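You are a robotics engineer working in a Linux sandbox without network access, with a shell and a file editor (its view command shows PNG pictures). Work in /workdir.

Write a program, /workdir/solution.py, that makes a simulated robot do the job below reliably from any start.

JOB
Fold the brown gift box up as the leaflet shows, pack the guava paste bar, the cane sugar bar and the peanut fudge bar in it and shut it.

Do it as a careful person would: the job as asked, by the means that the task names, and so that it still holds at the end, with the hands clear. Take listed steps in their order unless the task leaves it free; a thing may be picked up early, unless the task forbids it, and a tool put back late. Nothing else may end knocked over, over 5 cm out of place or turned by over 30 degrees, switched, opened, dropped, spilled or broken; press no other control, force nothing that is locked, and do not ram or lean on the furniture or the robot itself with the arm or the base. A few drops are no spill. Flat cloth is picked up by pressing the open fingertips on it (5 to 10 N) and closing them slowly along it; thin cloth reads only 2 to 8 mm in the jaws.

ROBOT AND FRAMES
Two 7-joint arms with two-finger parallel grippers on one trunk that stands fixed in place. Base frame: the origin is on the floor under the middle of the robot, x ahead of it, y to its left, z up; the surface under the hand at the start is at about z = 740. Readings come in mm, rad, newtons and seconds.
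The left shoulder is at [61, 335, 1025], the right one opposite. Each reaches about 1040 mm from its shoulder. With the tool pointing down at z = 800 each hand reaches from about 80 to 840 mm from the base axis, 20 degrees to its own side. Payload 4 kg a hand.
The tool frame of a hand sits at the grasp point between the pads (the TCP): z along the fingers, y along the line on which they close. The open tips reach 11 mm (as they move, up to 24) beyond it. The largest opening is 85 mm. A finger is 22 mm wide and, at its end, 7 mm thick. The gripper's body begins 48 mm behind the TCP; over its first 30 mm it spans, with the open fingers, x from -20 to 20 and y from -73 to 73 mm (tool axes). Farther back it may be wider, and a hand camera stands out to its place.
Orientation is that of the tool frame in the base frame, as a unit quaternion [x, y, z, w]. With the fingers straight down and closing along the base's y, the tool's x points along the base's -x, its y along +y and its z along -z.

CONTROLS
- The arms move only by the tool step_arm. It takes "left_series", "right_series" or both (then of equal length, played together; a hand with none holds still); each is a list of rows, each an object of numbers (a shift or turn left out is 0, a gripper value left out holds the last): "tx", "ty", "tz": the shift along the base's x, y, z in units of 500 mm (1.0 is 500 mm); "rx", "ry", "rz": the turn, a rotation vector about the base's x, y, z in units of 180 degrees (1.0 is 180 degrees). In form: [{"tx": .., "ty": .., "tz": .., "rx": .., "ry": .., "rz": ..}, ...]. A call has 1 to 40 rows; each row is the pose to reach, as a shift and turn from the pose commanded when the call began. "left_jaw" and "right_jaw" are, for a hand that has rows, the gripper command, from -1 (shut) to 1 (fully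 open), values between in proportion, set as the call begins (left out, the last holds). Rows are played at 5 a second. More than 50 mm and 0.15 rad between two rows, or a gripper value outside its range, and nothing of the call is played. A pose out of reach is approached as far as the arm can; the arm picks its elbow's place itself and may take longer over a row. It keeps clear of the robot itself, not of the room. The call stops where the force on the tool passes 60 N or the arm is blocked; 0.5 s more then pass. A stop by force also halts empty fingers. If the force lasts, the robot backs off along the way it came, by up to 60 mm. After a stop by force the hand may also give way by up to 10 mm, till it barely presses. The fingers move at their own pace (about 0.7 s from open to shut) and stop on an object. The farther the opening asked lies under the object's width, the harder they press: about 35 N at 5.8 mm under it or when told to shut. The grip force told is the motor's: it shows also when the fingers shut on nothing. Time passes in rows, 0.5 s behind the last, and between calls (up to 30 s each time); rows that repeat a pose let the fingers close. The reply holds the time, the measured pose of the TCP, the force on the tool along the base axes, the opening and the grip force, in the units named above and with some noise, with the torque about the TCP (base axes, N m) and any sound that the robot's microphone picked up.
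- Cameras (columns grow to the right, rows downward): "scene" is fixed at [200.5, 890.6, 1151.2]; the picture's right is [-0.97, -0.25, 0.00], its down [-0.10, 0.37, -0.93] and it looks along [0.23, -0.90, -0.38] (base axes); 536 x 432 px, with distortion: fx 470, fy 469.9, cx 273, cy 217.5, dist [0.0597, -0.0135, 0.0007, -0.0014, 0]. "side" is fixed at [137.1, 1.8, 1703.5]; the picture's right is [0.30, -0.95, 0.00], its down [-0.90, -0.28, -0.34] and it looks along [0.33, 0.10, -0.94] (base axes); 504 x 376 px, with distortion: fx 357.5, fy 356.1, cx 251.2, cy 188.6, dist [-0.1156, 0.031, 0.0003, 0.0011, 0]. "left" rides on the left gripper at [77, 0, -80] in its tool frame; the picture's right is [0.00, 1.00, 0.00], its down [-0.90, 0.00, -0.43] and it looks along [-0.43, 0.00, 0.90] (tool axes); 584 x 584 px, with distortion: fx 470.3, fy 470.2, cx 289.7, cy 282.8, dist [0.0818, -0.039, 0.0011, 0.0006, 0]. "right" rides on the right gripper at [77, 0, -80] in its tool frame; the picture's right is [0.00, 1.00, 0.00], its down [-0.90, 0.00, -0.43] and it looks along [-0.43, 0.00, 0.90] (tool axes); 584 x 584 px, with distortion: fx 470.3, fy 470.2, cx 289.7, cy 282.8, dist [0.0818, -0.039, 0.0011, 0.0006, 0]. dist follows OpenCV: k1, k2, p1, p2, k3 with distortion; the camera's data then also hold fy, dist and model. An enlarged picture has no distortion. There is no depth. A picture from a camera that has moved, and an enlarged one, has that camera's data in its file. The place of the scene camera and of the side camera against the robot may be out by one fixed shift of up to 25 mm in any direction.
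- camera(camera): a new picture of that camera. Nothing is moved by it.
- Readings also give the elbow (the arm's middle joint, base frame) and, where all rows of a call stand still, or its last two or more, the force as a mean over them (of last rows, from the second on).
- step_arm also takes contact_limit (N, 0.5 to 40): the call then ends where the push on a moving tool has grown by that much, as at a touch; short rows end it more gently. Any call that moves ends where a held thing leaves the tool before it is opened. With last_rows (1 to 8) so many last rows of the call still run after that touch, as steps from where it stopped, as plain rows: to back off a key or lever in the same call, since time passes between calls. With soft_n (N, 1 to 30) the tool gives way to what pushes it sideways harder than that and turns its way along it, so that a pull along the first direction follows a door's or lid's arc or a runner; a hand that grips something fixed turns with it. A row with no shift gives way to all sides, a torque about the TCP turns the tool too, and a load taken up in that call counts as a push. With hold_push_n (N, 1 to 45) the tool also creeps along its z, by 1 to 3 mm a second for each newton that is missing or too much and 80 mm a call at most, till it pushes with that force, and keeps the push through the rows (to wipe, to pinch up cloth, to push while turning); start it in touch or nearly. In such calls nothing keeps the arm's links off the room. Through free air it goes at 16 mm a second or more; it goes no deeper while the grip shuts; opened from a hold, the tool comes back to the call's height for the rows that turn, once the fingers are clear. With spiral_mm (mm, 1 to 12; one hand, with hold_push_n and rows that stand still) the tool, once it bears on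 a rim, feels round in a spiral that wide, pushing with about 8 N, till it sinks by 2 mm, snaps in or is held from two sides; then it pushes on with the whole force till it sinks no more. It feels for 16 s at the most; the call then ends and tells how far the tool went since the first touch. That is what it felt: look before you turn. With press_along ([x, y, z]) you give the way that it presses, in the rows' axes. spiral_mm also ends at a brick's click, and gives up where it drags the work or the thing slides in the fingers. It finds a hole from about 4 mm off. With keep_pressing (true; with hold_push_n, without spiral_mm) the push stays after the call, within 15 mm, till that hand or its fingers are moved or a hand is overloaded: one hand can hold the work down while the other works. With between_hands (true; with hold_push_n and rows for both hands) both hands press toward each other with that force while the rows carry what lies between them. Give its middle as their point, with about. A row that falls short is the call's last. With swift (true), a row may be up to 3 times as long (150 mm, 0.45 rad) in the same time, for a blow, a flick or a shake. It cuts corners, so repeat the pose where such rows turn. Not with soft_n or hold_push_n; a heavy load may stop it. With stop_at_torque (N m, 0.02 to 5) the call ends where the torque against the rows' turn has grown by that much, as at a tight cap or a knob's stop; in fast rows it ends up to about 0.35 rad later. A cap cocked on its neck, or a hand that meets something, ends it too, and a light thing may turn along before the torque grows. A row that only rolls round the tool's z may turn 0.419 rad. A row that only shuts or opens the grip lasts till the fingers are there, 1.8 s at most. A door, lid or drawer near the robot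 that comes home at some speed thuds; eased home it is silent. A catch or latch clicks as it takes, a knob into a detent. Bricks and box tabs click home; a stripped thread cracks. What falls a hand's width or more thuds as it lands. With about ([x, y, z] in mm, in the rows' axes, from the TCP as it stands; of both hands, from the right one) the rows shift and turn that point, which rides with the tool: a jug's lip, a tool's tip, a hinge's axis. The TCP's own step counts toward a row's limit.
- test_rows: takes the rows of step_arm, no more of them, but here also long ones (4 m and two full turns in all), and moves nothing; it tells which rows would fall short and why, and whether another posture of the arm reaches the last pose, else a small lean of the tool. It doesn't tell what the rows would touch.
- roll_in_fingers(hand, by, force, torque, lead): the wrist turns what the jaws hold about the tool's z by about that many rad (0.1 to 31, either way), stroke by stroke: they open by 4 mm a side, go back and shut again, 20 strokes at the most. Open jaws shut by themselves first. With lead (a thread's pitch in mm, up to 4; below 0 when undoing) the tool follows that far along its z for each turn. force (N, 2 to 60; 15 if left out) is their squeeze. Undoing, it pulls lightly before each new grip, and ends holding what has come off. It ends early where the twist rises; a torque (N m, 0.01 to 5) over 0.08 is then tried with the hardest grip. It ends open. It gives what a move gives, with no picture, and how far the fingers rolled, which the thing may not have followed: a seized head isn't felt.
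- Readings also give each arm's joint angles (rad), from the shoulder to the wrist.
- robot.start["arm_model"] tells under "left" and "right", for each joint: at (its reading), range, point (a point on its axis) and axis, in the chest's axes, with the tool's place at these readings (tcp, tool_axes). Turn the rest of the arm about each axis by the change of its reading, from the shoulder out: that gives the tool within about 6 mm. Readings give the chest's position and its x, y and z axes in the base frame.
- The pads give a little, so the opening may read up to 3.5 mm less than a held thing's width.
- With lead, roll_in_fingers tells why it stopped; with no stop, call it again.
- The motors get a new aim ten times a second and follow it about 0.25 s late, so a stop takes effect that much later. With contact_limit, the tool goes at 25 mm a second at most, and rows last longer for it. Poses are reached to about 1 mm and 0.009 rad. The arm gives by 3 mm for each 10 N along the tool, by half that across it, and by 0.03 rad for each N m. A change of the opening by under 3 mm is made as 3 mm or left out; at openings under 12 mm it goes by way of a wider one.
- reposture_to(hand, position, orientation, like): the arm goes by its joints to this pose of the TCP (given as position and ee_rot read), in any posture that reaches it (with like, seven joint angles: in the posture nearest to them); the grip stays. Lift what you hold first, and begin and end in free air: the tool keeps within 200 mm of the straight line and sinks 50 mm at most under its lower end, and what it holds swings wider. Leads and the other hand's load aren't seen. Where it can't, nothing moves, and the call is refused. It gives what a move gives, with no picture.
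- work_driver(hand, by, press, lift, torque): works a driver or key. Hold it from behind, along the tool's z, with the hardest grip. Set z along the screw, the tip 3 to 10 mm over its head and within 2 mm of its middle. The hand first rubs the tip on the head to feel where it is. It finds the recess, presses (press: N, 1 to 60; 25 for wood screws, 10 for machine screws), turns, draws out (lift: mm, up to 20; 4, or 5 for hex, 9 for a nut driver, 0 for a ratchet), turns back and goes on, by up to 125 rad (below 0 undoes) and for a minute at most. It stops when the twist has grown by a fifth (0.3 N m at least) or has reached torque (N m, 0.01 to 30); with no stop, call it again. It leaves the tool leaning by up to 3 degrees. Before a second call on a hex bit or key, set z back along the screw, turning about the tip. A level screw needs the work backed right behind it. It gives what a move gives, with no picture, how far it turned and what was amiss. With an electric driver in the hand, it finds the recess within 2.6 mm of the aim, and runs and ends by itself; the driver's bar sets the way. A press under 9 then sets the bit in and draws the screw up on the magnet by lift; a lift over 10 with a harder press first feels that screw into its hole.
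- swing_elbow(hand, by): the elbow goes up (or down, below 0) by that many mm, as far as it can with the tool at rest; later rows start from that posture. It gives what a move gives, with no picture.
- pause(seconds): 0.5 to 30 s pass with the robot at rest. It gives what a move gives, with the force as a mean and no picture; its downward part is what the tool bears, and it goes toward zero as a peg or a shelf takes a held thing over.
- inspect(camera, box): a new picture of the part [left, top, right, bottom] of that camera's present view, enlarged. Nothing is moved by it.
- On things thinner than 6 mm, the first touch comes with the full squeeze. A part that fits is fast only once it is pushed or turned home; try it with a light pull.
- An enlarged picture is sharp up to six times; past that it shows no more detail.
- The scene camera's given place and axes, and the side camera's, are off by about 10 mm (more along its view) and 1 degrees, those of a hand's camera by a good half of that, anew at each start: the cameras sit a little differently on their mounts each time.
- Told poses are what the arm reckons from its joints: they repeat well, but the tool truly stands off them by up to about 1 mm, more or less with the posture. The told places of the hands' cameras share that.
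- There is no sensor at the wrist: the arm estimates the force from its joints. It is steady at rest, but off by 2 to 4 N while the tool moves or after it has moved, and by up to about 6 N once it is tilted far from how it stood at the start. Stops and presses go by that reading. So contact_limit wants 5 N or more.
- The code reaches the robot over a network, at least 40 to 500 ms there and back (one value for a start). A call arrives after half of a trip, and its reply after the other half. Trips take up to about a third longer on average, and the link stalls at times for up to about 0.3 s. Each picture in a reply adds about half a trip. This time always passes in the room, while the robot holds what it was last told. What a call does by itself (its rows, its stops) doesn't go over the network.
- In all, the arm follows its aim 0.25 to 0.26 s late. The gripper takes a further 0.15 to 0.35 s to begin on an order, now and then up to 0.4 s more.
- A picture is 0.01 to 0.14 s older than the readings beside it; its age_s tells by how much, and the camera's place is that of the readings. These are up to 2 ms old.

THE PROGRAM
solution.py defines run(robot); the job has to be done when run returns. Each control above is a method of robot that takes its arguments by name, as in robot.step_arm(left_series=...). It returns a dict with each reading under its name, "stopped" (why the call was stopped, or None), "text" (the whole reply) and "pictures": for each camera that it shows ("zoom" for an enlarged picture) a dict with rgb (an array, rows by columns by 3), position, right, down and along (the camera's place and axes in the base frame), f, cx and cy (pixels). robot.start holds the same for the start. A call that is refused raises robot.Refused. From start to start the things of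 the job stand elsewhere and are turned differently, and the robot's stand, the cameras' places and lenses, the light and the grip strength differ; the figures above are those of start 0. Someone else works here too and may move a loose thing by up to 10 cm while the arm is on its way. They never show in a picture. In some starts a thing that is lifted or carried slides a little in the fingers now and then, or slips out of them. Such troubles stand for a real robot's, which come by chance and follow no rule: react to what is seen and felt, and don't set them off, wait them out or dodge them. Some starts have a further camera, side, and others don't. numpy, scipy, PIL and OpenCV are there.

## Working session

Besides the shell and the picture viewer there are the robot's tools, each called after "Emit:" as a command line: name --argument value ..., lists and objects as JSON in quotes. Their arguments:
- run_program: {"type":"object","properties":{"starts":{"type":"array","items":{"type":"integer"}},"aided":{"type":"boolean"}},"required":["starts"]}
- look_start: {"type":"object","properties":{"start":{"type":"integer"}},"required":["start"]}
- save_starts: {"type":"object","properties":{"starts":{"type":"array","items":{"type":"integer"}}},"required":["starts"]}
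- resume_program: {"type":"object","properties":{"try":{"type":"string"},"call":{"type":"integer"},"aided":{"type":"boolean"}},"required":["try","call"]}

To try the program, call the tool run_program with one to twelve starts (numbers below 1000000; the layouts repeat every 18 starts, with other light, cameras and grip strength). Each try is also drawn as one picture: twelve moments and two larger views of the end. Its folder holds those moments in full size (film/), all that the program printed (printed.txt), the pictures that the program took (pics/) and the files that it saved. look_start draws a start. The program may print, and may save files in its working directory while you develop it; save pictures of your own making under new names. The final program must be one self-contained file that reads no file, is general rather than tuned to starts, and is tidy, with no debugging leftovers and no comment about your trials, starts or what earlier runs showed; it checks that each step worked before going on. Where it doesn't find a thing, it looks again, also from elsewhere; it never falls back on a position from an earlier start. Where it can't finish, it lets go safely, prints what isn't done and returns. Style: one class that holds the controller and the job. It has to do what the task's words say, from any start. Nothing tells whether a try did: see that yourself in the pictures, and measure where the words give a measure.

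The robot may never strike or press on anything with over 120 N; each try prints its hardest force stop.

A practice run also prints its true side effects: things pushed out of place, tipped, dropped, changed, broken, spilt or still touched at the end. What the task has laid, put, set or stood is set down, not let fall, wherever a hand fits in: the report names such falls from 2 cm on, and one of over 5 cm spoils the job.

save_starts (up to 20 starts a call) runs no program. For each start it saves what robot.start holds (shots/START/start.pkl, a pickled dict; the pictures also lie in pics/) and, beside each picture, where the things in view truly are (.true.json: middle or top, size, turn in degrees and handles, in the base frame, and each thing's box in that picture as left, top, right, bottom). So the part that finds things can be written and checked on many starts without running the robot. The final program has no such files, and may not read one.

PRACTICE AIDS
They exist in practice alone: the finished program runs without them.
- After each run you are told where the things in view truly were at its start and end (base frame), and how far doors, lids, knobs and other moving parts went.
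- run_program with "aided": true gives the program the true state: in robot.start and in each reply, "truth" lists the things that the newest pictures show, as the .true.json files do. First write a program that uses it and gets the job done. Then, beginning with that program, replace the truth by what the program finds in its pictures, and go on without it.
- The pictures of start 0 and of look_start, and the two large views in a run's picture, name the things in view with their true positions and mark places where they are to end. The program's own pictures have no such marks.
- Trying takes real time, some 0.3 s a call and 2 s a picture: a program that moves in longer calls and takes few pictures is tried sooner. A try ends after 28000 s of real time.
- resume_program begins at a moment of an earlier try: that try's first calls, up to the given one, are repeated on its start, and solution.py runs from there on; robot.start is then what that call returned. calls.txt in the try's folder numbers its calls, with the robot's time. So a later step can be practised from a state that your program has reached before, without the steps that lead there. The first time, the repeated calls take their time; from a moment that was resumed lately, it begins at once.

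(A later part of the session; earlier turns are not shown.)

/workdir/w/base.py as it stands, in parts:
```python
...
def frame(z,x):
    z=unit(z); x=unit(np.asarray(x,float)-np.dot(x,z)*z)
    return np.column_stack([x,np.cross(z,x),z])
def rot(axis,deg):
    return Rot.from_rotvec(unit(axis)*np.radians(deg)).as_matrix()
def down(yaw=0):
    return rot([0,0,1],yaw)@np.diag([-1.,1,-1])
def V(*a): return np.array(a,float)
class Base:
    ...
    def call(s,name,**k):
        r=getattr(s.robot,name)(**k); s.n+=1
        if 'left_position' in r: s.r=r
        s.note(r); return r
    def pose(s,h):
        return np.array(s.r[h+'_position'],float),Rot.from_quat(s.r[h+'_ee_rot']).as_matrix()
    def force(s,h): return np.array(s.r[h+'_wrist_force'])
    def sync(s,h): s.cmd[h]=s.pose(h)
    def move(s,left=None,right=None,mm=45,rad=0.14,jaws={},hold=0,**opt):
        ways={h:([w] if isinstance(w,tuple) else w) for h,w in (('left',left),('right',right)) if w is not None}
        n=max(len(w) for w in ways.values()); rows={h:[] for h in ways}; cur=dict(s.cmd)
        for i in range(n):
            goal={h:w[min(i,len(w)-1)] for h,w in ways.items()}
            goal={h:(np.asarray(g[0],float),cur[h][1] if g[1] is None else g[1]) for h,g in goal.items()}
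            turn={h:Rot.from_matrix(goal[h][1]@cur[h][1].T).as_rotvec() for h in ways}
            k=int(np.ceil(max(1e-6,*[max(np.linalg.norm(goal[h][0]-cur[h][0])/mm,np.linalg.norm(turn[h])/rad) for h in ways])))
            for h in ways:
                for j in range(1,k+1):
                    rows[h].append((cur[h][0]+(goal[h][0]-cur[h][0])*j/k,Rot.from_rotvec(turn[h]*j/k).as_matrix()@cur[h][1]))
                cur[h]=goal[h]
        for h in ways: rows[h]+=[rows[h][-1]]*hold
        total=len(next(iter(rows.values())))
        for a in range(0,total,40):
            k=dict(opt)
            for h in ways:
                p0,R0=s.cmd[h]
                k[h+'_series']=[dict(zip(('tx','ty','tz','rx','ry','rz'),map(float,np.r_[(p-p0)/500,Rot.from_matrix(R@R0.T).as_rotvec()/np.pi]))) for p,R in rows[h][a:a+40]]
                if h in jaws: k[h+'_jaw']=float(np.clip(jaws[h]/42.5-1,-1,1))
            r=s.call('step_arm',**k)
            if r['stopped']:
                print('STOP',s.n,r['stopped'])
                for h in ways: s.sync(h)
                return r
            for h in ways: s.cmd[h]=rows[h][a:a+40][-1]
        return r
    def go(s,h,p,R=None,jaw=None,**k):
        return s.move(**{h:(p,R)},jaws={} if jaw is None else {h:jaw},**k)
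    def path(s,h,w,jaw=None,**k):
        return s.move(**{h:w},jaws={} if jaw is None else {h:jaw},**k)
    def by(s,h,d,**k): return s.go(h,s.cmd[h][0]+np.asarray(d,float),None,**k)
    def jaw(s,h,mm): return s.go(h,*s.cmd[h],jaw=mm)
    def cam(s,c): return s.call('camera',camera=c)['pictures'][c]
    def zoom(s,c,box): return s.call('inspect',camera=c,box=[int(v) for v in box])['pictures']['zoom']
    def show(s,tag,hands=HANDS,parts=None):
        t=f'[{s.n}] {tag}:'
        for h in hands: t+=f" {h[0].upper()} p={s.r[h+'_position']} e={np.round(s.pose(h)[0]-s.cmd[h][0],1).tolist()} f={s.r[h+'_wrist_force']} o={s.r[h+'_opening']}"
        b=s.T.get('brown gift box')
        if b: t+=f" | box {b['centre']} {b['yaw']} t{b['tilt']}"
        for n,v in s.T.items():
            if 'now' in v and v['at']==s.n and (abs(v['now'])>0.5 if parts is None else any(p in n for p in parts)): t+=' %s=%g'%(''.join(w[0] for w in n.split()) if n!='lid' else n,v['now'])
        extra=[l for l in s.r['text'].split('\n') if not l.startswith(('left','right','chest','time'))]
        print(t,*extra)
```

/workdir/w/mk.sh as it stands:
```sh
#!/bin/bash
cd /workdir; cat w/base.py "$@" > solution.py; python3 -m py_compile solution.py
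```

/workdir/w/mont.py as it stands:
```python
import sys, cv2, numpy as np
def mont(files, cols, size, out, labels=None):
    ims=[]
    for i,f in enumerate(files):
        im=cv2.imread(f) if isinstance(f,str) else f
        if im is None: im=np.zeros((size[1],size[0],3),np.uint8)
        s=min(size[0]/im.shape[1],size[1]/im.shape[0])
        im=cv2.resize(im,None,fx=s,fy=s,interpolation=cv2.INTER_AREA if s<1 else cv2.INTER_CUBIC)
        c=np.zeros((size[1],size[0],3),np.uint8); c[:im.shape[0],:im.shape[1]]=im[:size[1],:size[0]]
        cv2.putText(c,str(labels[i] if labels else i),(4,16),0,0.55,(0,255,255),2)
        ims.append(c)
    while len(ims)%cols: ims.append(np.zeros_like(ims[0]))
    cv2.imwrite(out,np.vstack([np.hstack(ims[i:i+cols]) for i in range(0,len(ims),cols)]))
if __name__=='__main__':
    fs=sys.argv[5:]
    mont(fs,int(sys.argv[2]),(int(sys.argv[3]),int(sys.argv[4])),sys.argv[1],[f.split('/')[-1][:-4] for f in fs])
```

View /workdir/w/a.png

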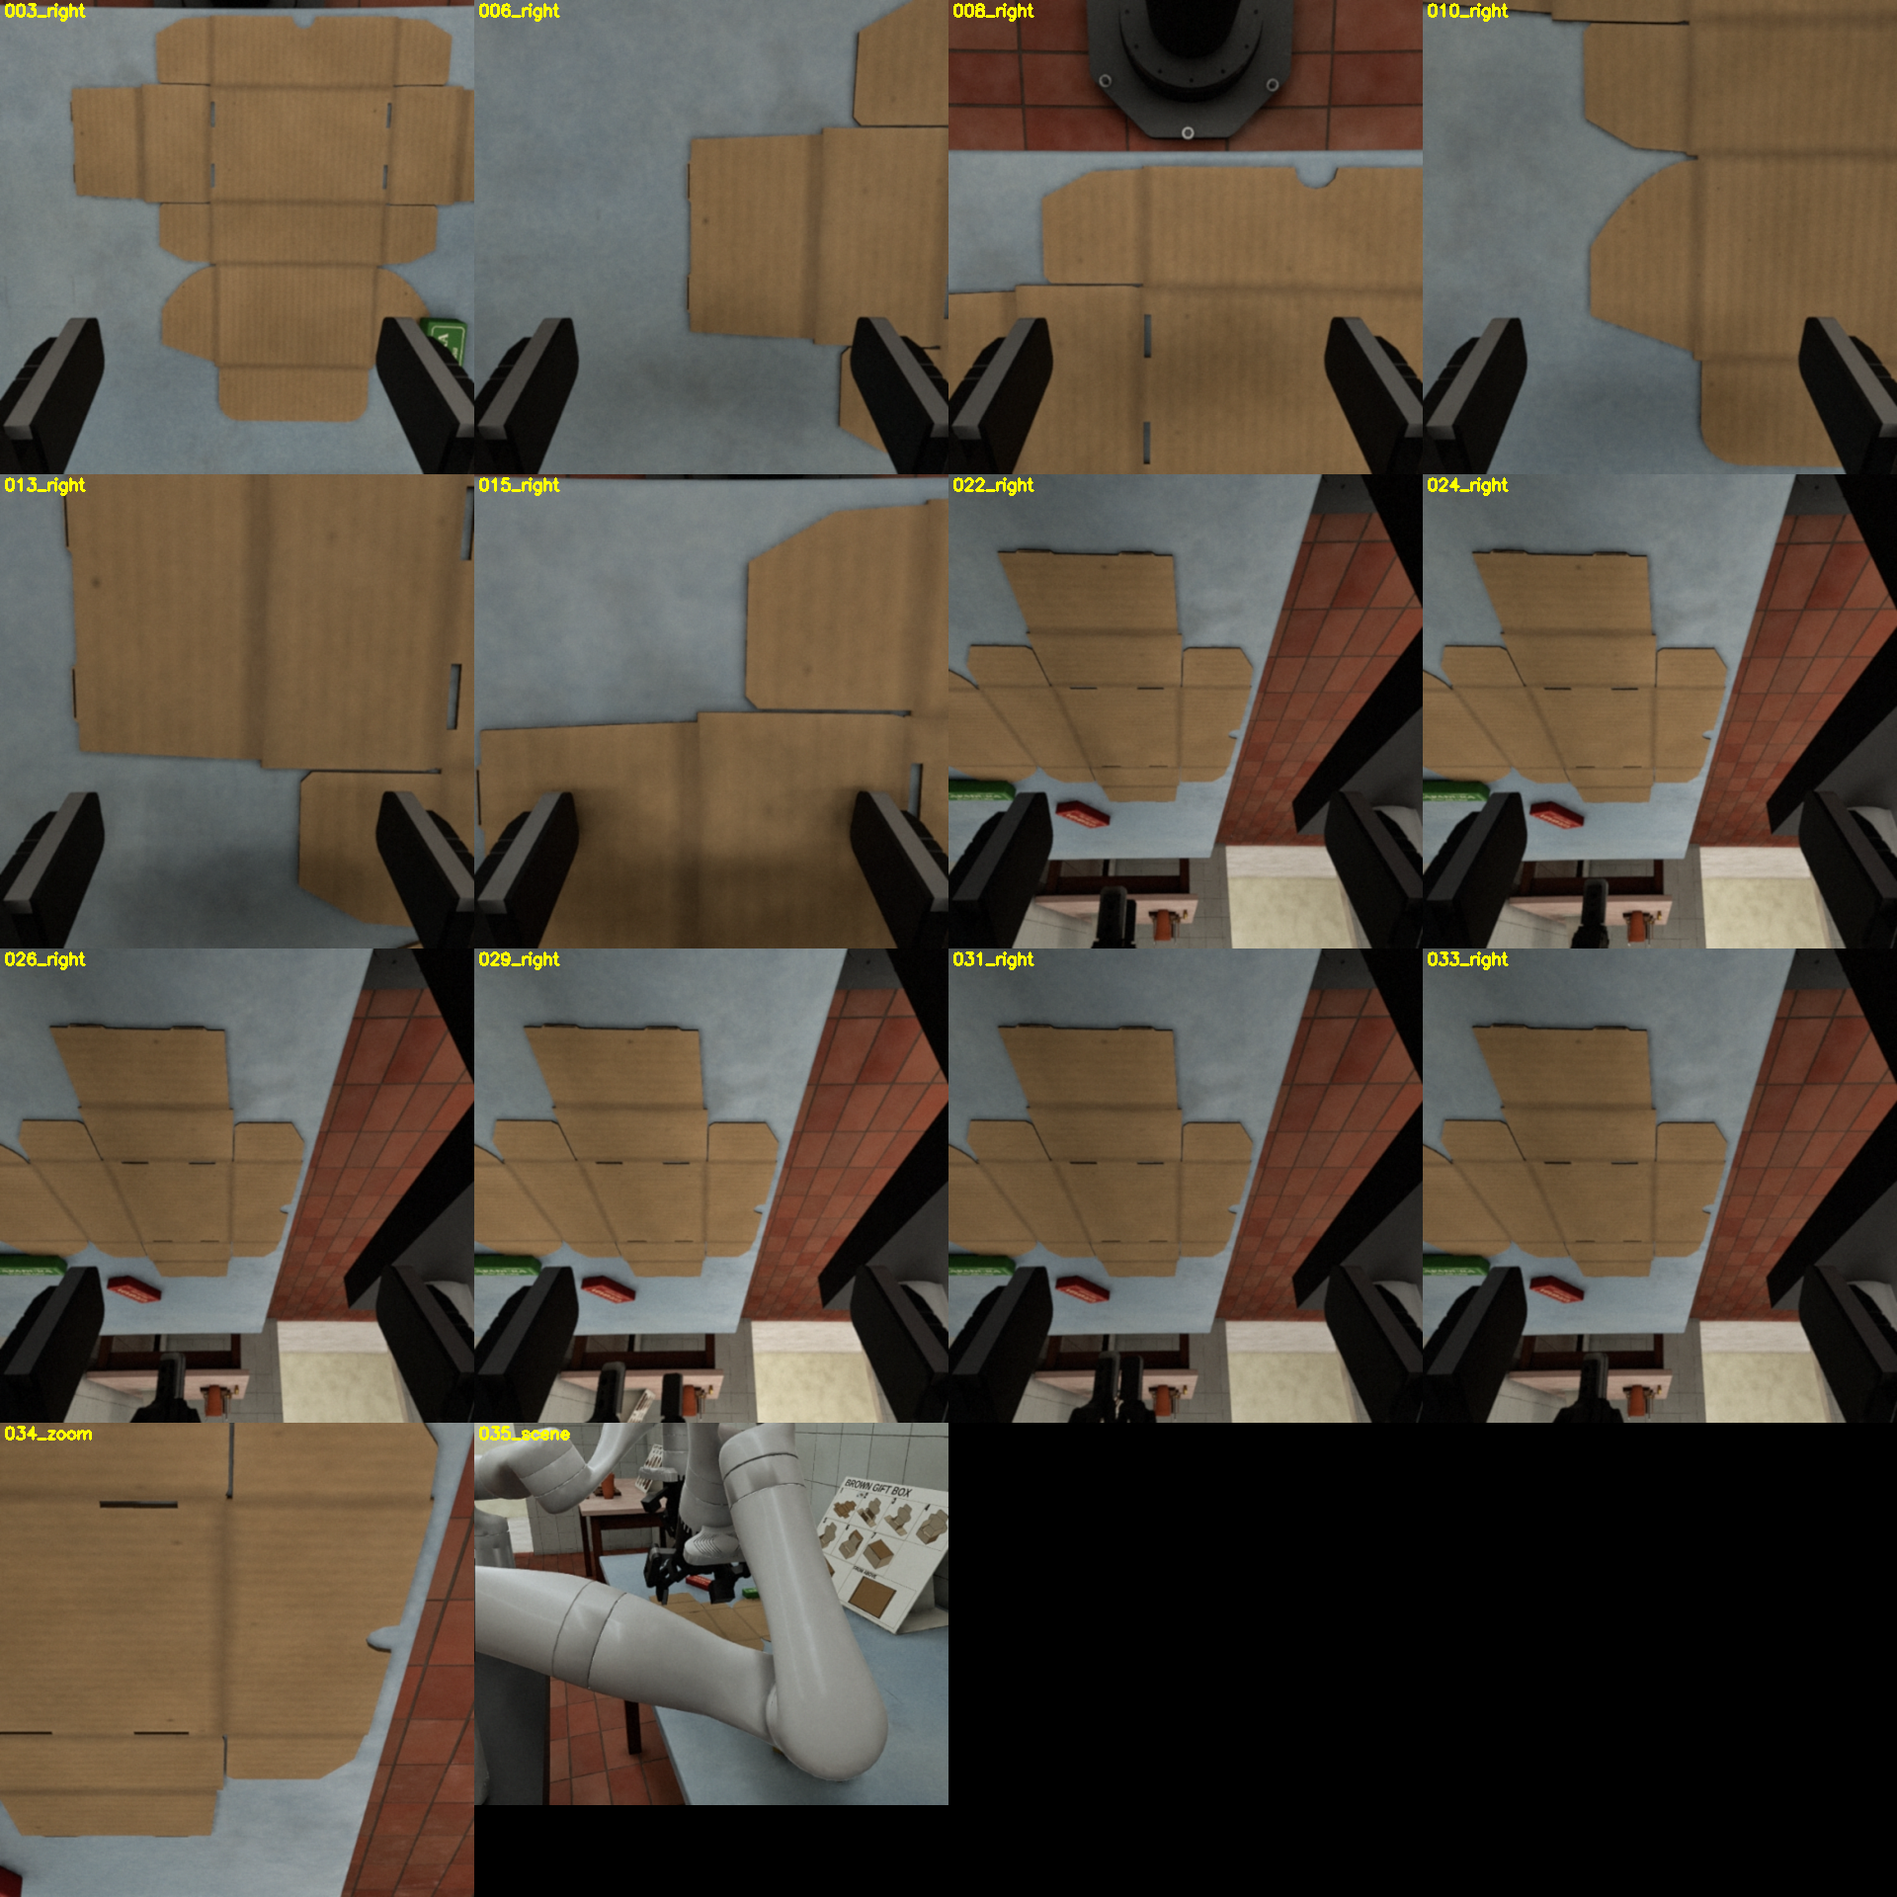

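```bash
cd /workdir; cat > w/vis.py <<'E'
import numpy as np, cv2, json
def load(f):
    d=json.load(open(f[:-4]+'.json')); d={k:(np.array(v) if isinstance(v,list) else v) for k,v in d.items()}
    d['rgb']=cv2.imread(f)[:,:,::-1].copy(); return d
def project(c,P):
    d=np.asarray(P,float)-c['position']; z=d@c['along']
    x=d@c['right']/z; y=d@c['down']/z
    if 'dist' in c:
        k1,k2,p1,p2,k3=c['dist']; r=x*x+y*y; g=1+r*(k1+r*(k2+r*k3))
        x,y=x*g+2*p1*x*y+p2*(r+2*x*x),y*g+p1*(r+2*y*y)+2*p2*x*y
    return np.stack([c['cx']+c['f']*x,c['cy']+c.get('fy',c['f'])*y],-1)
def rectify(c,o,ex,ey,xr,yr,res):
    X,Y=np.meshgrid(np.arange(xr[0],xr[1],res),np.arange(yr[1],yr[0],-res))
    P=np.asarray(o)+X[...,None]*np.asarray(ex)+Y[...,None]*np.asarray(ey)
    uv=project(c,P).astype(np.float32)
    return cv2.remap(c['rgb'],uv[...,0],uv[...,1],cv2.INTER_CUBIC)
def grid(im,xr,yr,res,step=10):
    im=im.copy(); ov=im.copy()
    for x in range(int(np.ceil(xr[0]/step))*step,int(xr[1]),step):
        u=int(round((x-xr[0])/res)); cv2.line(ov,(u,0),(u,im.shape[0]),(255,255,255),1)
        if x%(2*step)==0: cv2.putText(im,str(x),(u+2,12),0,0.4,(255,255,0),1)
    for y in range(int(np.ceil(yr[0]/step))*step,int(yr[1]),step):
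        v=int(round((yr[1]-y)/res)); cv2.line(ov,(0,v),(im.shape[1],v),(255,255,255),1)
        if y%(2*step)==0: cv2.putText(im,str(y),(2,v-2),0,0.4,(255,255,0),1)
    return cv2.addWeighted(im,0.75,ov,0.25,0)
E
cat > w/t.py <<'E'
import sys; sys.path.insert(0,'w')
from vis import *
a=np.radians(-90.7); ex=np.array([np.cos(a),np.sin(a),0]); ey=np.array([-np.sin(a),np.cos(a),0])
c=load('runs/003_start8/pics/003_right.png')
xr,yr=(-200,240),(-135,300)
im=rectify(c,[449,45.7,742],ex,ey,xr,yr,0.33)
cv2.imwrite('w/a.png',grid(im,xr,yr,0.33)[:,:,::-1])
E
python3 w/t.py; python3 - <<'E'
import json,numpy as np
# true hinge positions in the box frame, averaged over all saved starts
acc={}
for i in range(18):
    T={}
    for c in ['side','scene','left','right']:
        for t in json.load(open(f'/workdir/shots/{i}/pics/000_{c}.true.json'))['things']: T.setdefault(t['name'],t)
    b=T['brown gift box']; a=np.radians(b['yaw']); R=np.array([[np.cos(a),np.sin(a)],[-np.sin(a),np.cos(a)]])
    for n,t in T.items():
        if 'pivot' in t: acc.setdefault(n,[]).append(np.r_[R@(np.array(t['pivot'])-b['centre'])[:2],R@(np.array(t['centre'])-b['centre'])[:2]])
for n,v in sorted(acc.items()): print(n,len(v),np.mean(v,0).round(1))
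E
```

```text
brown gift box back wall 15 [-0.1 55.9 -0.1 88.1]
brown gift box front wall 10 [ -0.3 -56.2  -0.2 -87.6]
brown gift box left back ear 11 [ -88.7   88.3 -113.4   86.3]
brown gift box left front ear 8 [ -88.8  -88.1 -113.7  -86. ]
brown gift box left inner wall 13 [-159.7    0.3 -191.2    0. ]
brown gift box left lid wing 11 [ -82.5  174.  -106.6  175.7]
brown gift box left outer wall 9 [ -91.1    0.3 -123.3    0.3]
brown gift box left wall top 11 [-1.549e+02  3.000e-01 -1.574e+02  1.000e-01]
brown gift box lid 10 [ -0.2 120.1  -0.2 174.9]
brown gift box right back ear 16 [ 88.2  88.4 113.2  86.4]
brown gift box right front ear 15 [ 88.3 -88.6 113.1 -86.5]
brown gift box right inner wall 15 [ 1.596e+02 -1.000e-01  1.910e+02 -1.000e-01]
brown gift box right lid wing 13 [ 82.2 174.1 106.1 176.2]
brown gift box right outer wall 17 [ 90.7  -0.  122.9   0. ]
brown gift box right wall top 16 [154.6  -0.3 157.4  -0.2]
brown gift box tuck flap 6 [ 0.000e+00  2.299e+02 -1.000e-01  2.587e+02]
```

View /workdir/w/a.png

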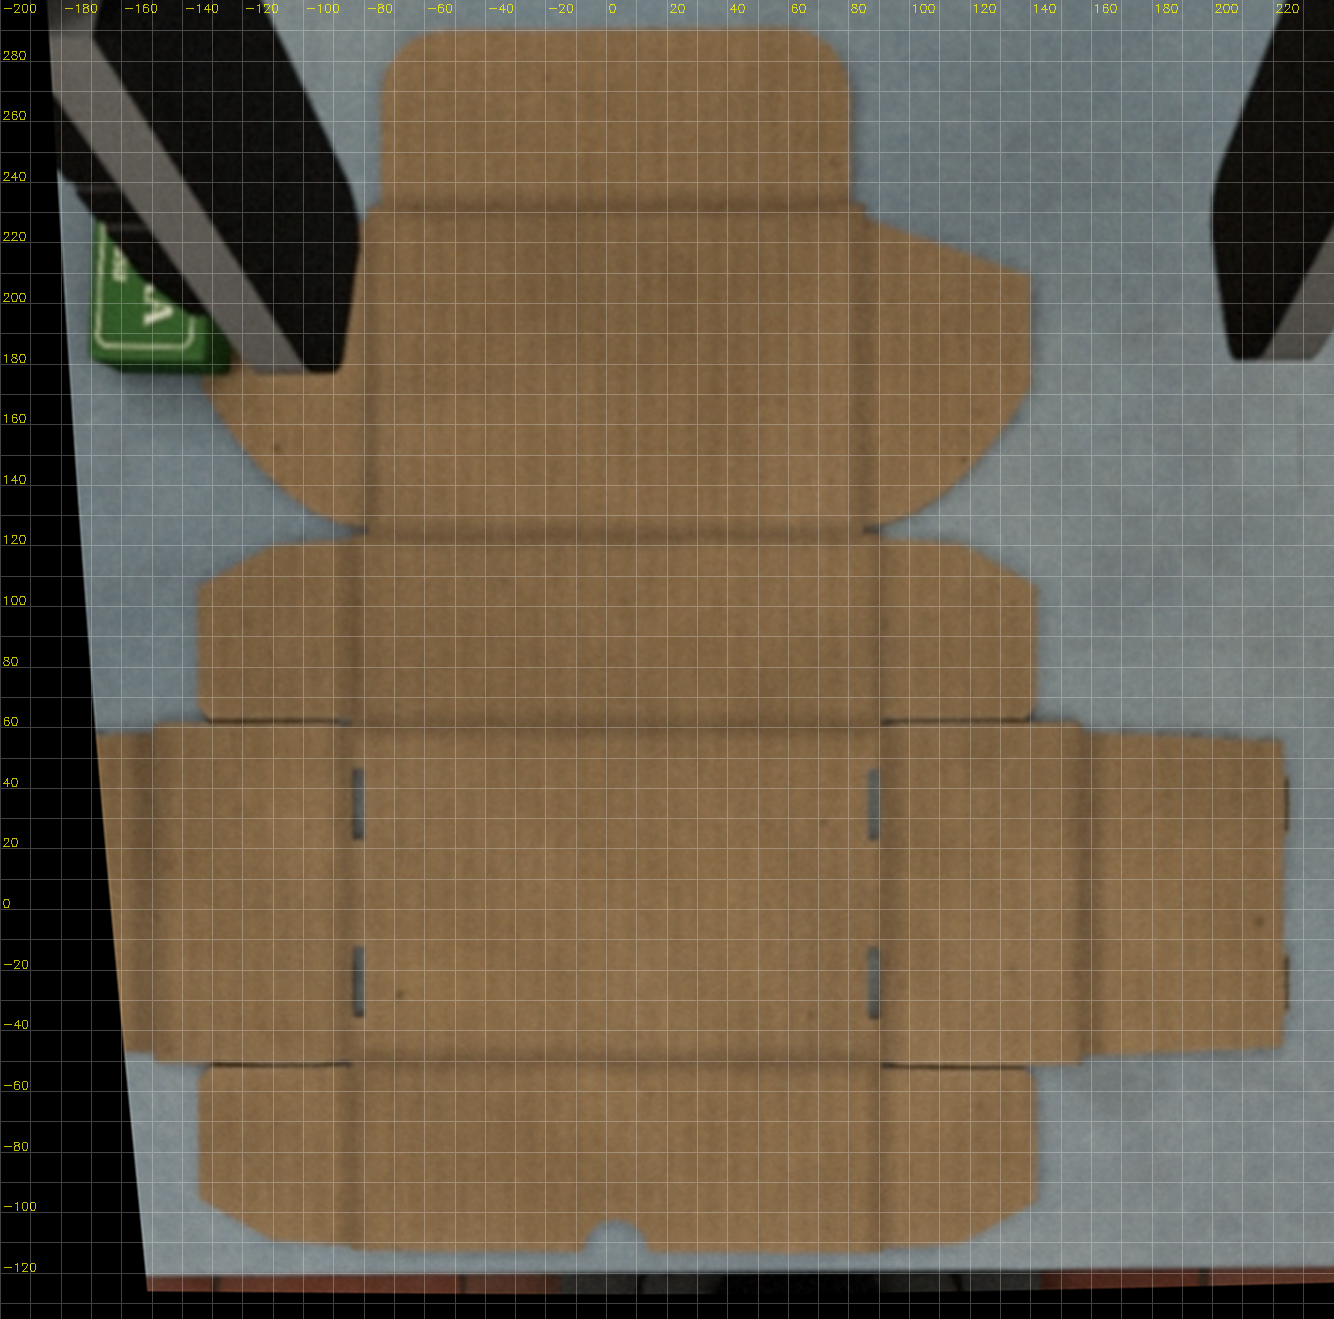

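```bash
cd /workdir
python3 - <<'E'
s=open('/workdir/w/base.py').read()
s=s.replace("""            for h in ways: s.cmd[h]=rows[h][a:a+40][-1]
""","""            for h in ways:
                s.cmd[h]=rows[h][a:a+40][-1]
                if np.linalg.norm(s.cmd[h][0]-s.pose(h)[0])>12 or 'hold_push_n' in opt:
                    if 'hold_push_n' not in opt: print('SHORT',s.n,h,(s.pose(h)[0]-s.cmd[h][0]).round(1),s.extra())
                    s.sync(h)
""")
s=s.replace("""        extra=[l for l in s.r['text'].split('\\n') if not l.startswith(('left','right','chest','time'))]
        print(t,*extra)
""","""        print(t,*s.extra())
    def extra(s):
        return [l for l in s.r['text'].split('\\n') if not l.startswith(('left_','right_','chest','time','left joints','right joints'))]
    def peek(s,c,P,half):
        k=s.robot.start['pictures'].get(c) or s.cam(c)
        d=np.asarray(P,float)-k['position']; z=d@k['along']
        u=k['cx']+k['f']*(d@k['right'])/z; v=k['cy']+k['f']*(d@k['down'])/z; w=k['f']*half/z
        H,W=k['rgb'].shape[:2]
        return s.zoom(c,[max(0,u-w),max(0,v-w),min(W,u+w),min(H,v+w)])
    def setbox(s,x,y,yaw):
        s.O=V(x,y,740); s.B=rot([0,0,1],yaw)
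    def P(s,x,y,z): return s.O+s.B@V(x,y,z)
    def tip(s,p,z,x,off=(0,0,24)):
        R=s.B@frame(z,x); return (s.P(*p)-R@V(*off),R)
""")
open('/workdir/w/base.py','w').write(s)
E
cat > w/e2.py <<'E'
def run(robot):
    s=Base(robot); s.setbox(449,45.7,-90.7)
    c=robot.start['pictures']['scene']; print(c['position'],c['along'])
    yaw=np.degrees(np.arctan2(c['position'][1]+220,c['position'][0]-497))
    print(yaw)
    s.go('right',V(497,-220,1000),down(0),hold=1); s.peek('scene',V(497,-220,1080),130)
    s.go('right',V(497,-220,1000),down(90),hold=1); s.peek('scene',V(497,-220,1050),90)
    s.jaw('right',0); s.peek('scene',V(497,-220,1050),90); s.peek('scene',V(497,-220,1000),45)
    s.go('right',V(497,-220,1000),down(0),hold=1); s.peek('scene',V(497,-220,1000),45)
    s.move(left=s.tip((-30,0,30),(0.5,0,-0.866),(0,-1,0)),right=s.tip((222+7.5+8,0,15),(0,0,-1),(0,-1,0)),jaws={'left':0,'right':0},hold=2)
    s.show('above')
    s.by('left',(0,0,-35),contact_limit=8,mm=3); s.show('left down')
    s.go('left',*s.cmd['left'],hold=5,hold_push_n=20,keep_pressing=True); s.show('press')
    s.by('right',(0,0,-25),contact_limit=5,mm=2); s.show('right down')
    s.call('pause',seconds=0.5); s.show('rest')
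    p0=s.cmd['right'][0].copy()
    for d in (5,7,8,9,10,11):
        s.go('right',p0+s.B@V(-d,0,0),hold=2); s.show('in %d'%d,parts=['right inner','right wall','right outer'])
    s.peek('scene',s.P(200,0,20),80)
    s.peek('side',s.P(130,0,20),130)
    for z in (2,4,8,14,20):
        s.go('right',p0+s.B@V(-11-z*z/126,0,z),hold=2,mm=2); s.show('up %d'%z,['right'])
    s.peek('scene',s.P(200,0,20),80)
E
w/mk.sh w/e2.py
```

```text
(no output)
```

Emit:
run_program --starts '[8]' --aided true

```text
start 8: the program ran to its end; ended at 36 s after 28 calls; force stops 0; side effects: sweets box is still touched; picture: runs/004_start8/film.png
truly, at the start (base frame, mm): brown gift box middle [449.0, 46.0, 741.0], turned -91.0 degrees; guava paste bar middle [551.0, 311.0, 748.0], turned -66.0 degrees; brown gift box inside top [453.0, 46.0, 742.0], turned -91.0 degrees; cane sugar bar middle [671.0, 189.0, 750.0], turned 176.0 degrees; peanut fudge bar middle [488.0, -398.0, 748.0], turned 123.0 degrees; brown gift box right inner wall middle [447.0, -146.0, 741.0], turned to -0.0 degrees (shut 90.0, open 0.0); brown gift box right wall top middle [447.0, -112.0, 741.0], turned to -0.0 degrees (shut 90.0, open 0.0); brown gift box right outer wall middle [447.0, -77.0, 741.0], turned to -0.0 degrees (shut 90.0, open 0.0); brown gift box right back ear middle [534.0, -69.0, 741.0], turned to 0.0 degrees (shut 90.0, open 0.0); brown gift box left inner wall middle [451.0, 237.0, 741.0], turned to 0.0 degrees (shut 90.0, open 0.0); brown gift box right lid wing middle [624.0, -63.0, 741.0], turned to 0.0 degrees (shut 90.0, open 0.0); brown gift box left wall top middle [451.0, 203.0, 741.0], turned to 0.0 degrees (shut 90.0, open 0.0); brown gift box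 right front ear middle [361.0, -67.0, 741.0], turned to -0.0 degrees (shut 90.0, open 0.0); brown gift box left back ear middle [537.0, 158.0, 741.0], turned to 0.0 degrees (shut 90.0, open 0.0); brown gift box left outer wall middle [451.0, 169.0, 741.0], turned to 0.0 degrees (shut 90.0, open 0.0); brown gift box left lid wing middle [626.0, 150.0, 741.0], turned to -0.0 degrees (shut 90.0, open 0.0)
truly, at the end (base frame, mm): brown gift box middle [451.0, 42.0, 741.0], turned -90.0 degrees; guava paste bar middle [551.0, 311.0, 748.0], turned -66.0 degrees; brown gift box inside top [455.0, 42.0, 742.0], turned -90.0 degrees; cane sugar bar middle [672.0, 187.0, 750.0], turned 178.0 degrees; peanut fudge bar middle [488.0, -398.0, 748.0], turned 123.0 degrees; brown gift box right inner wall middle [450.0, -149.0, 741.0], turned to 0.0 degrees (shut 90.0, open 0.0); brown gift box right wall top middle [450.0, -115.0, 741.0], turned to -0.0 degrees (shut 90.0, open 0.0); brown gift box left outer wall middle [452.0, 165.0, 741.0], turned to 0.0 degrees (shut 90.0, open 0.0); brown gift box back wall middle [539.0, 41.0, 741.0], turned to 0.0 degrees (shut 90.0, open 0.0); brown gift box front wall middle [363.0, 42.0, 741.0], turned to 0.0 degrees (shut 90.0, open 0.0); brown gift box right outer wall middle [450.0, -81.0, 741.0], turned to 0.0 degrees (shut 90.0, open 0.0); brown gift box left back ear middle [538.0, 154.0, 741.0], turned to 0.0 degrees (shut 90.0, open 0.0); brown gift box left front ear middle [366.0, 156.0, 741.0], turned to 0.0 degrees (shut 90.0, open 0.0); brown gift box left wall top middle [452.0, 199.0, 741.0], turned to -0.0 degrees (shut 90.0, open 0.0); brown gift box right front ear middle [364.0, -71.0, 741.0], turned to 0.0 degrees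 (shut 90.0, open 0.0); brown gift box right back ear middle [537.0, -72.0, 741.0], turned to 0.0 degrees (shut 90.0, open 0.0)
truly, parts that move: brown gift box right inner wall turns from 90 (shut) to 0 (open) degrees: -0 at the start, -0 to -0 on the way, 0 at the end; brown gift box right wall top turns from 90 (shut) to 0 (open) degrees: -0 at the start, -0 to -0 on the way, -0 at the end; brown gift box right outer wall turns from 90 (shut) to 0 (open) degrees: -0 at the start, -0 to -0 on the way, 0 at the end; brown gift box right back ear turns from 90 (shut) to 0 (open) degrees: 0 at the start, 0 to 0 on the way, 0 at the end; brown gift box left inner wall turns from 90 (shut) to 0 (open) degrees: 0 at the start, 0 to 0 on the way, -0 at the end; brown gift box right lid wing turns from 90 (shut) to 0 (open) degrees: 0 at the start, 0 to 0 on the way, 0 at the end; brown gift box left wall top turns from 90 (shut) to 0 (open) degrees: 0 at the start, 0 to 0 on the way, -0 at the end; brown gift box right front ear turns from 90 (shut) to 0 (open) degrees: -0 at the start, -0 to -0 on the way, 0 at the end
nged by as much as was asked; the commanded pose now lies on the row's line, as far along as the tool got
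[13] right down: L p=[451.8, 84.8, 763.1] e=[0.0, 0.0, 0.0] f=[-2.0, 6.5, 18.5] o=0.0 R p=[444.8, -191.3, 763.7] e=[0.0, 0.0, 0.0] f=[0.6, -1.4, 0.6] o=0.0 | box [451.0, 42.0, 741.0] -90.0 t0 stopped in row 10 (right hand): the force on the tool changed by as much as was asked; the commanded pose now lies on the row's line, as far along as the tool got
[14] rest: L p=[451.8, 84.8, 763.1] e=[0.0, 0.0, 0.0] f=[-1.6, 6.0, 18.7] o=0.0 R p=[445.0, -191.4, 763.9] e=[0.2, -0.1, 0.2] f=[0.5, -1.5, 0.5] o=0.0 | box [451.0, 42.0, 741.0] -90.0 t0
[15] in 5: L p=[451.8, 84.7, 763.1] e=[0.0, -0.1, 0.0] f=[-1.5, 6.5, 18.4] o=0.0 R p=[445.5, -187.5, 765.5] e=[0.6, -1.2, 1.8] f=[-0.8, -4.7, 4.8] o=0.0 | box [451.0, 42.0, 741.0] -90.0 t0 riw=-0 rwt=0 row=-0
[16] in 7: L p=[451.9, 84.7, 763.1] e=[0.1, -0.1, 0.0] f=[-1.7, 6.2, 18.3] o=0.0 R p=[445.3, -185.8, 765.4] e=[0.4, -1.5, 1.7] f=[-0.7, -4.6, 4.1] o=0.0 | box [451.0, 42.0, 741.0] -90.0 t0 riw=-0 rwt=0 row=-0
[17] in 8: L p=[451.9, 84.7, 763.1] e=[0.1, -0.1, 0.0] f=[-1.8, 6.5, 18.5] o=0.0 R p=[445.4, -184.7, 765.5] e=[0.5, -1.4, 1.8] f=[-0.5, -4.6, 4.8] o=0.0 | box [451.0, 42.0, 741.0] -90.0 t0 riw=-0 rwt=0 row=-0
[18] in 9: L p=[451.9, 84.7, 763.1] e=[0.1, -0.1, 0.0] f=[-1.5, 6.3, 18.5] o=0.0 R p=[445.4, -183.3, 765.8] e=[0.5, -1.0, 2.1] f=[-0.2, -4.8, 4.5] o=0.0 | box [451.0, 42.0, 741.0] -90.0 t0 riw=0 rwt=-0 row=-0
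[19] in 10: L p=[451.9, 84.7, 763.1] e=[0.1, -0.1, 0.0] f=[-1.7, 6.2, 18.3] o=0.0 R p=[446.0, -182.4, 765.7] e=[1.1, -1.1, 2.0] f=[-1.4, -5.2, 5.2] o=0.0 | box [451.0, 42.0, 741.0] -90.0 t0 riw=0 rwt=-0 row=-0
[20] in 11: L p=[451.9, 84.7, 763.1] e=[0.1, -0.1, 0.0] f=[-1.4, 6.0, 18.5] o=0.0 R p=[445.9, -182.1, 765.7] e=[1.0, -1.8, 2.0] f=[-0.2, -5.3, 5.0] o=0.0 | box [451.0, 42.0, 741.0] -90.0 t0 riw=0 rwt=-0 row=0
[23] up 2: R p=[445.1, -181.1, 765.9] e=[0.2, -0.8, 0.2] f=[0.1, -2.6, 0.9] o=0.0 | box [451.0, 42.0, 741.0] -90.0 t0
[24] up 4: R p=[445.3, -180.6, 767.7] e=[0.4, -0.4, 0.0] f=[-0.9, -1.6, 0.7] o=0.0 | box [451.0, 42.0, 741.0] -90.0 t0
[25] up 8: R p=[445.1, -180.4, 771.7] e=[0.2, -0.6, 0.0] f=[0.3, -1.3, -0.3] o=0.0 | box [451.0, 42.0, 741.0] -90.0 t0
[26] up 14: R p=[445.2, -179.4, 778.2] e=[0.2, -0.7, 0.5] f=[0.1, -2.0, -1.4] o=0.0 | box [451.0, 42.0, 741.0] -90.0 t0
[27] up 20: R p=[445.7, -177.6, 783.6] e=[0.7, -0.5, -0.1] f=[0.4, -2.9, -1.1] o=0.0 | box [451.0, 42.0, 741.0] -90.0 t0
```

```bash
cd /workdir; head -12 runs/004_start8/printed.txt | cut -c1-400; cd runs/004_start8/pics; python3 ../../../w/mont.py ../../../w/a.png 4 450 450 $(ls *.png | grep -v ^000)
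```

```text
[ 223.7 -834.4 1158.1] [ 0.281   0.8805 -0.3817]
-113.98065668807475
[10] above: L p=[449.4, 88.0, 791.1] e=[-0.1, 0.3, 0.3] f=[0.9, -1.7, -1.6] o=0.0 R p=[445.2, -191.8, 779.1] e=[-0.9, -0.0, 0.1] f=[-0.1, -1.5, 0.7] o=0.0 | box [449.0, 46.0, 741.0] -91.0 t0
STOP 11 stopped in row 12 (left hand): the force on the tool changed by as much as was asked; the commanded pose now lies on the row's line, as far along as the tool got
[11] left down: L p=[449.6, 88.2, 764.3] e=[0.0, 0.0, 0.0] f=[0.3, -1.8, 1.8] o=0.0 R p=[445.3, -191.7, 779.2] e=[-0.8, 0.1, 0.2] f=[0.0, -1.5, 0.8] o=0.0 | box [449.0, 46.0, 741.0] -91.0 t0 stopped in row 12 (left hand): the force on the tool changed by as much as was asked; the commanded pose now lies on the row's line, as far along as the tool got
[12] press: L p=[451.8, 84.8, 763.1] e=[0.0, 0.0, 0.0] f=[-1.6, 6.5, 18.8] o=0.0 R p=[445.1, -191.6, 779.4] e=[-1.0, 0.2, 0.4] f=[-0.2, -1.7, 0.9] o=0.0 | box [451.0, 42.0, 741.0] -90.0 t0
STOP 13 stopped in row 10 (right hand): the force on the tool changed by as much as was asked; the commanded pose now lies on the row's line, as far along as the tool got
[13] right down: L p=[451.8, 84.8, 763.1] e=[0.0, 0.0, 0.0] f=[-2.0, 6.5, 18.5] o=0.0 R p=[444.8, -191.3, 763.7] e=[0.0, 0.0, 0.0] f=[0.6, -1.4, 0.6] o=0.0 | box [451.0, 42.0, 741.0] -90.0 t0 stopped in row 10 (right hand): the force on the tool changed by as much as was asked; the commanded pose now lies on the row's line, as far along as the tool got
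[14] rest: L p=[451.8, 84.8, 763.1] e=[0.0, 0.0, 0.0] f=[-1.6, 6.0, 18.7] o=0.0 R p=[445.0, -191.4, 763.9] e=[0.2, -0.1, 0.2] f=[0.5, -1.5, 0.5] o=0.0 | box [451.0, 42.0, 741.0] -90.0 t0
[15] in 5: L p=[451.8, 84.7, 763.1] e=[0.0, -0.1, 0.0] f=[-1.5, 6.5, 18.4] o=0.0 R p=[445.5, -187.5, 765.5] e=[0.6, -1.2, 1.8] f=[-0.8, -4.7, 4.8] o=0.0 | box [451.0, 42.0, 741.0] -90.0 t0 riw=-0 rwt=0 row=-0
[16] in 7: L p=[451.9, 84.7, 763.1] e=[0.1, -0.1, 0.0] f=[-1.7, 6.2, 18.3] o=0.0 R p=[445.3, -185.8, 765.4] e=[0.4, -1.5, 1.7] f=[-0.7, -4.6, 4.1] o=0.0 | box [451.0, 42.0, 741.0] -90.0 t0 riw=-0 rwt=0 row=-0
[17] in 8: L p=[451.9, 84.7, 763.1] e=[0.1, -0.1, 0.0] f=[-1.8, 6.5, 18.5] o=0.0 R p=[445.4, -184.7, 765.5] e=[0.5, -1.4, 1.8] f=[-0.5, -4.6, 4.8] o=0.0 | box [451.0, 42.0, 741.0] -90.0 t0 riw=-0 rwt=0 row=-0
```

View /workdir/w/a.png

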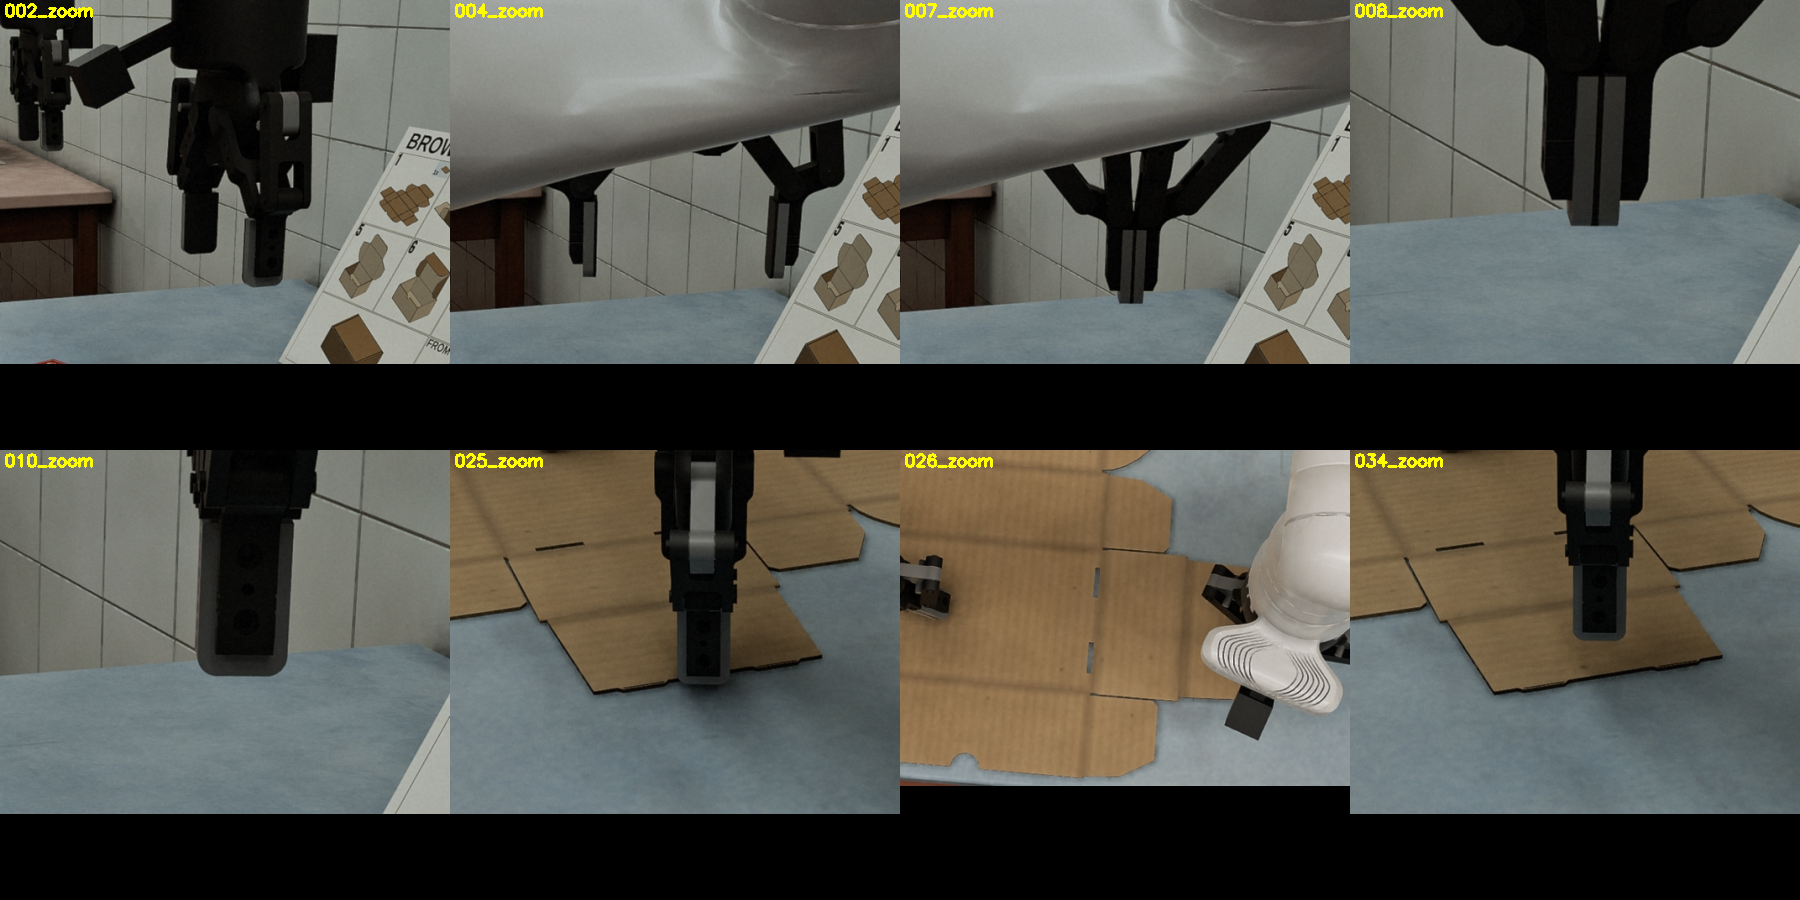

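```bash
cd /workdir
python3 - <<'E'
s=open('/workdir/w/base.py').read()
s=s.replace("print('STOP',s.n,r['stopped'])","'contact_limit' in opt or print('STOP',s.n,r['stopped'][:90])")
s=s.replace("print(t,*s.extra())","print(t,*[e[:150] for e in s.extra() if not e.startswith('stopped in row')])")
s=s.replace("""    def setbox(s""","""    def rel(s,h,off=(0,0,24)):
        p,R=s.pose(h); return (s.B.T@(p+R@V(*off)-s.O)).round(1).tolist(),(s.B.T@s.force(h)).round(1).tolist()
    def ang(s,*names):
        return ' '.join('%s=%g'%(''.join(w[0] for w in n.split()) if n!='lid' else n,v['now']) for n,v in s.T.items() if 'now' in v and v['at']==s.n and (any(k in n for k in names) if names else abs(v['now'])>.5))
    def box(s):
        b=s.T['brown gift box']; return '%s %g t%g'%(b['centre'],b['yaw'],b['tilt'])
    def setbox(s""")
open('/workdir/w/base.py','w').write(s)
E
cat > w/e3.py <<'E'
def run(robot):
    s=Base(robot); s.setbox(449,45.7,-90.7)
    s.move(left=s.tip((-30,0,12),(0.5,0,-0.866),(0,-1,0)),right=s.tip((240,0,30),(0,0,-1),(0,-1,0)),jaws={'left':0,'right':0},hold=2)
    s.by('left',(0,0,-15),contact_limit=6,mm=2)
    s.by('left',(0,0,-5),mm=2,hold=1); s.show('press')
    def trial(name,z,x,off,jaw):
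        s.go('right',*s.tip((228,0,30),z,x,off),jaw=jaw,hold=2)
        s.go('right',*s.tip((228,0,6),z,x,off))
        s.by('right',(0,0,-12),contact_limit=5,mm=1.5)
        print(name,'down',s.rel('right',off))
        p0=s.cmd['right'][0].copy()
        for d in (4,5,6,7,8,9):
            s.go('right',p0+s.B@V(-d,0,-0.3),hold=1); print('  in',d,*s.rel('right',off),s.ang(),s.box())
        for z in (2,5,10):
            s.go('right',p0+s.B@V(-9-z*z/126,0,z),hold=1,mm=2); print('  up',z,*s.rel('right',off),s.ang(),s.box())
        s.peek('scene',s.P(215,0,10),45)
        s.go('right',p0+s.B@V(10,0,10)); s.by('right',(0,0,20)); print('  off',s.ang())
    trial('outer face',(0,0,-1),(0,-1,0),(0,7,24),0)
    trial('inner face',(-.06,0,-1),(0,-1,0),(0,-42.5,11),85)
    trial('side face',(0,0,-1),(-1,0,0),(11,0,24),0)
E
w/mk.sh w/e3.py
```

```text
(no output)
```

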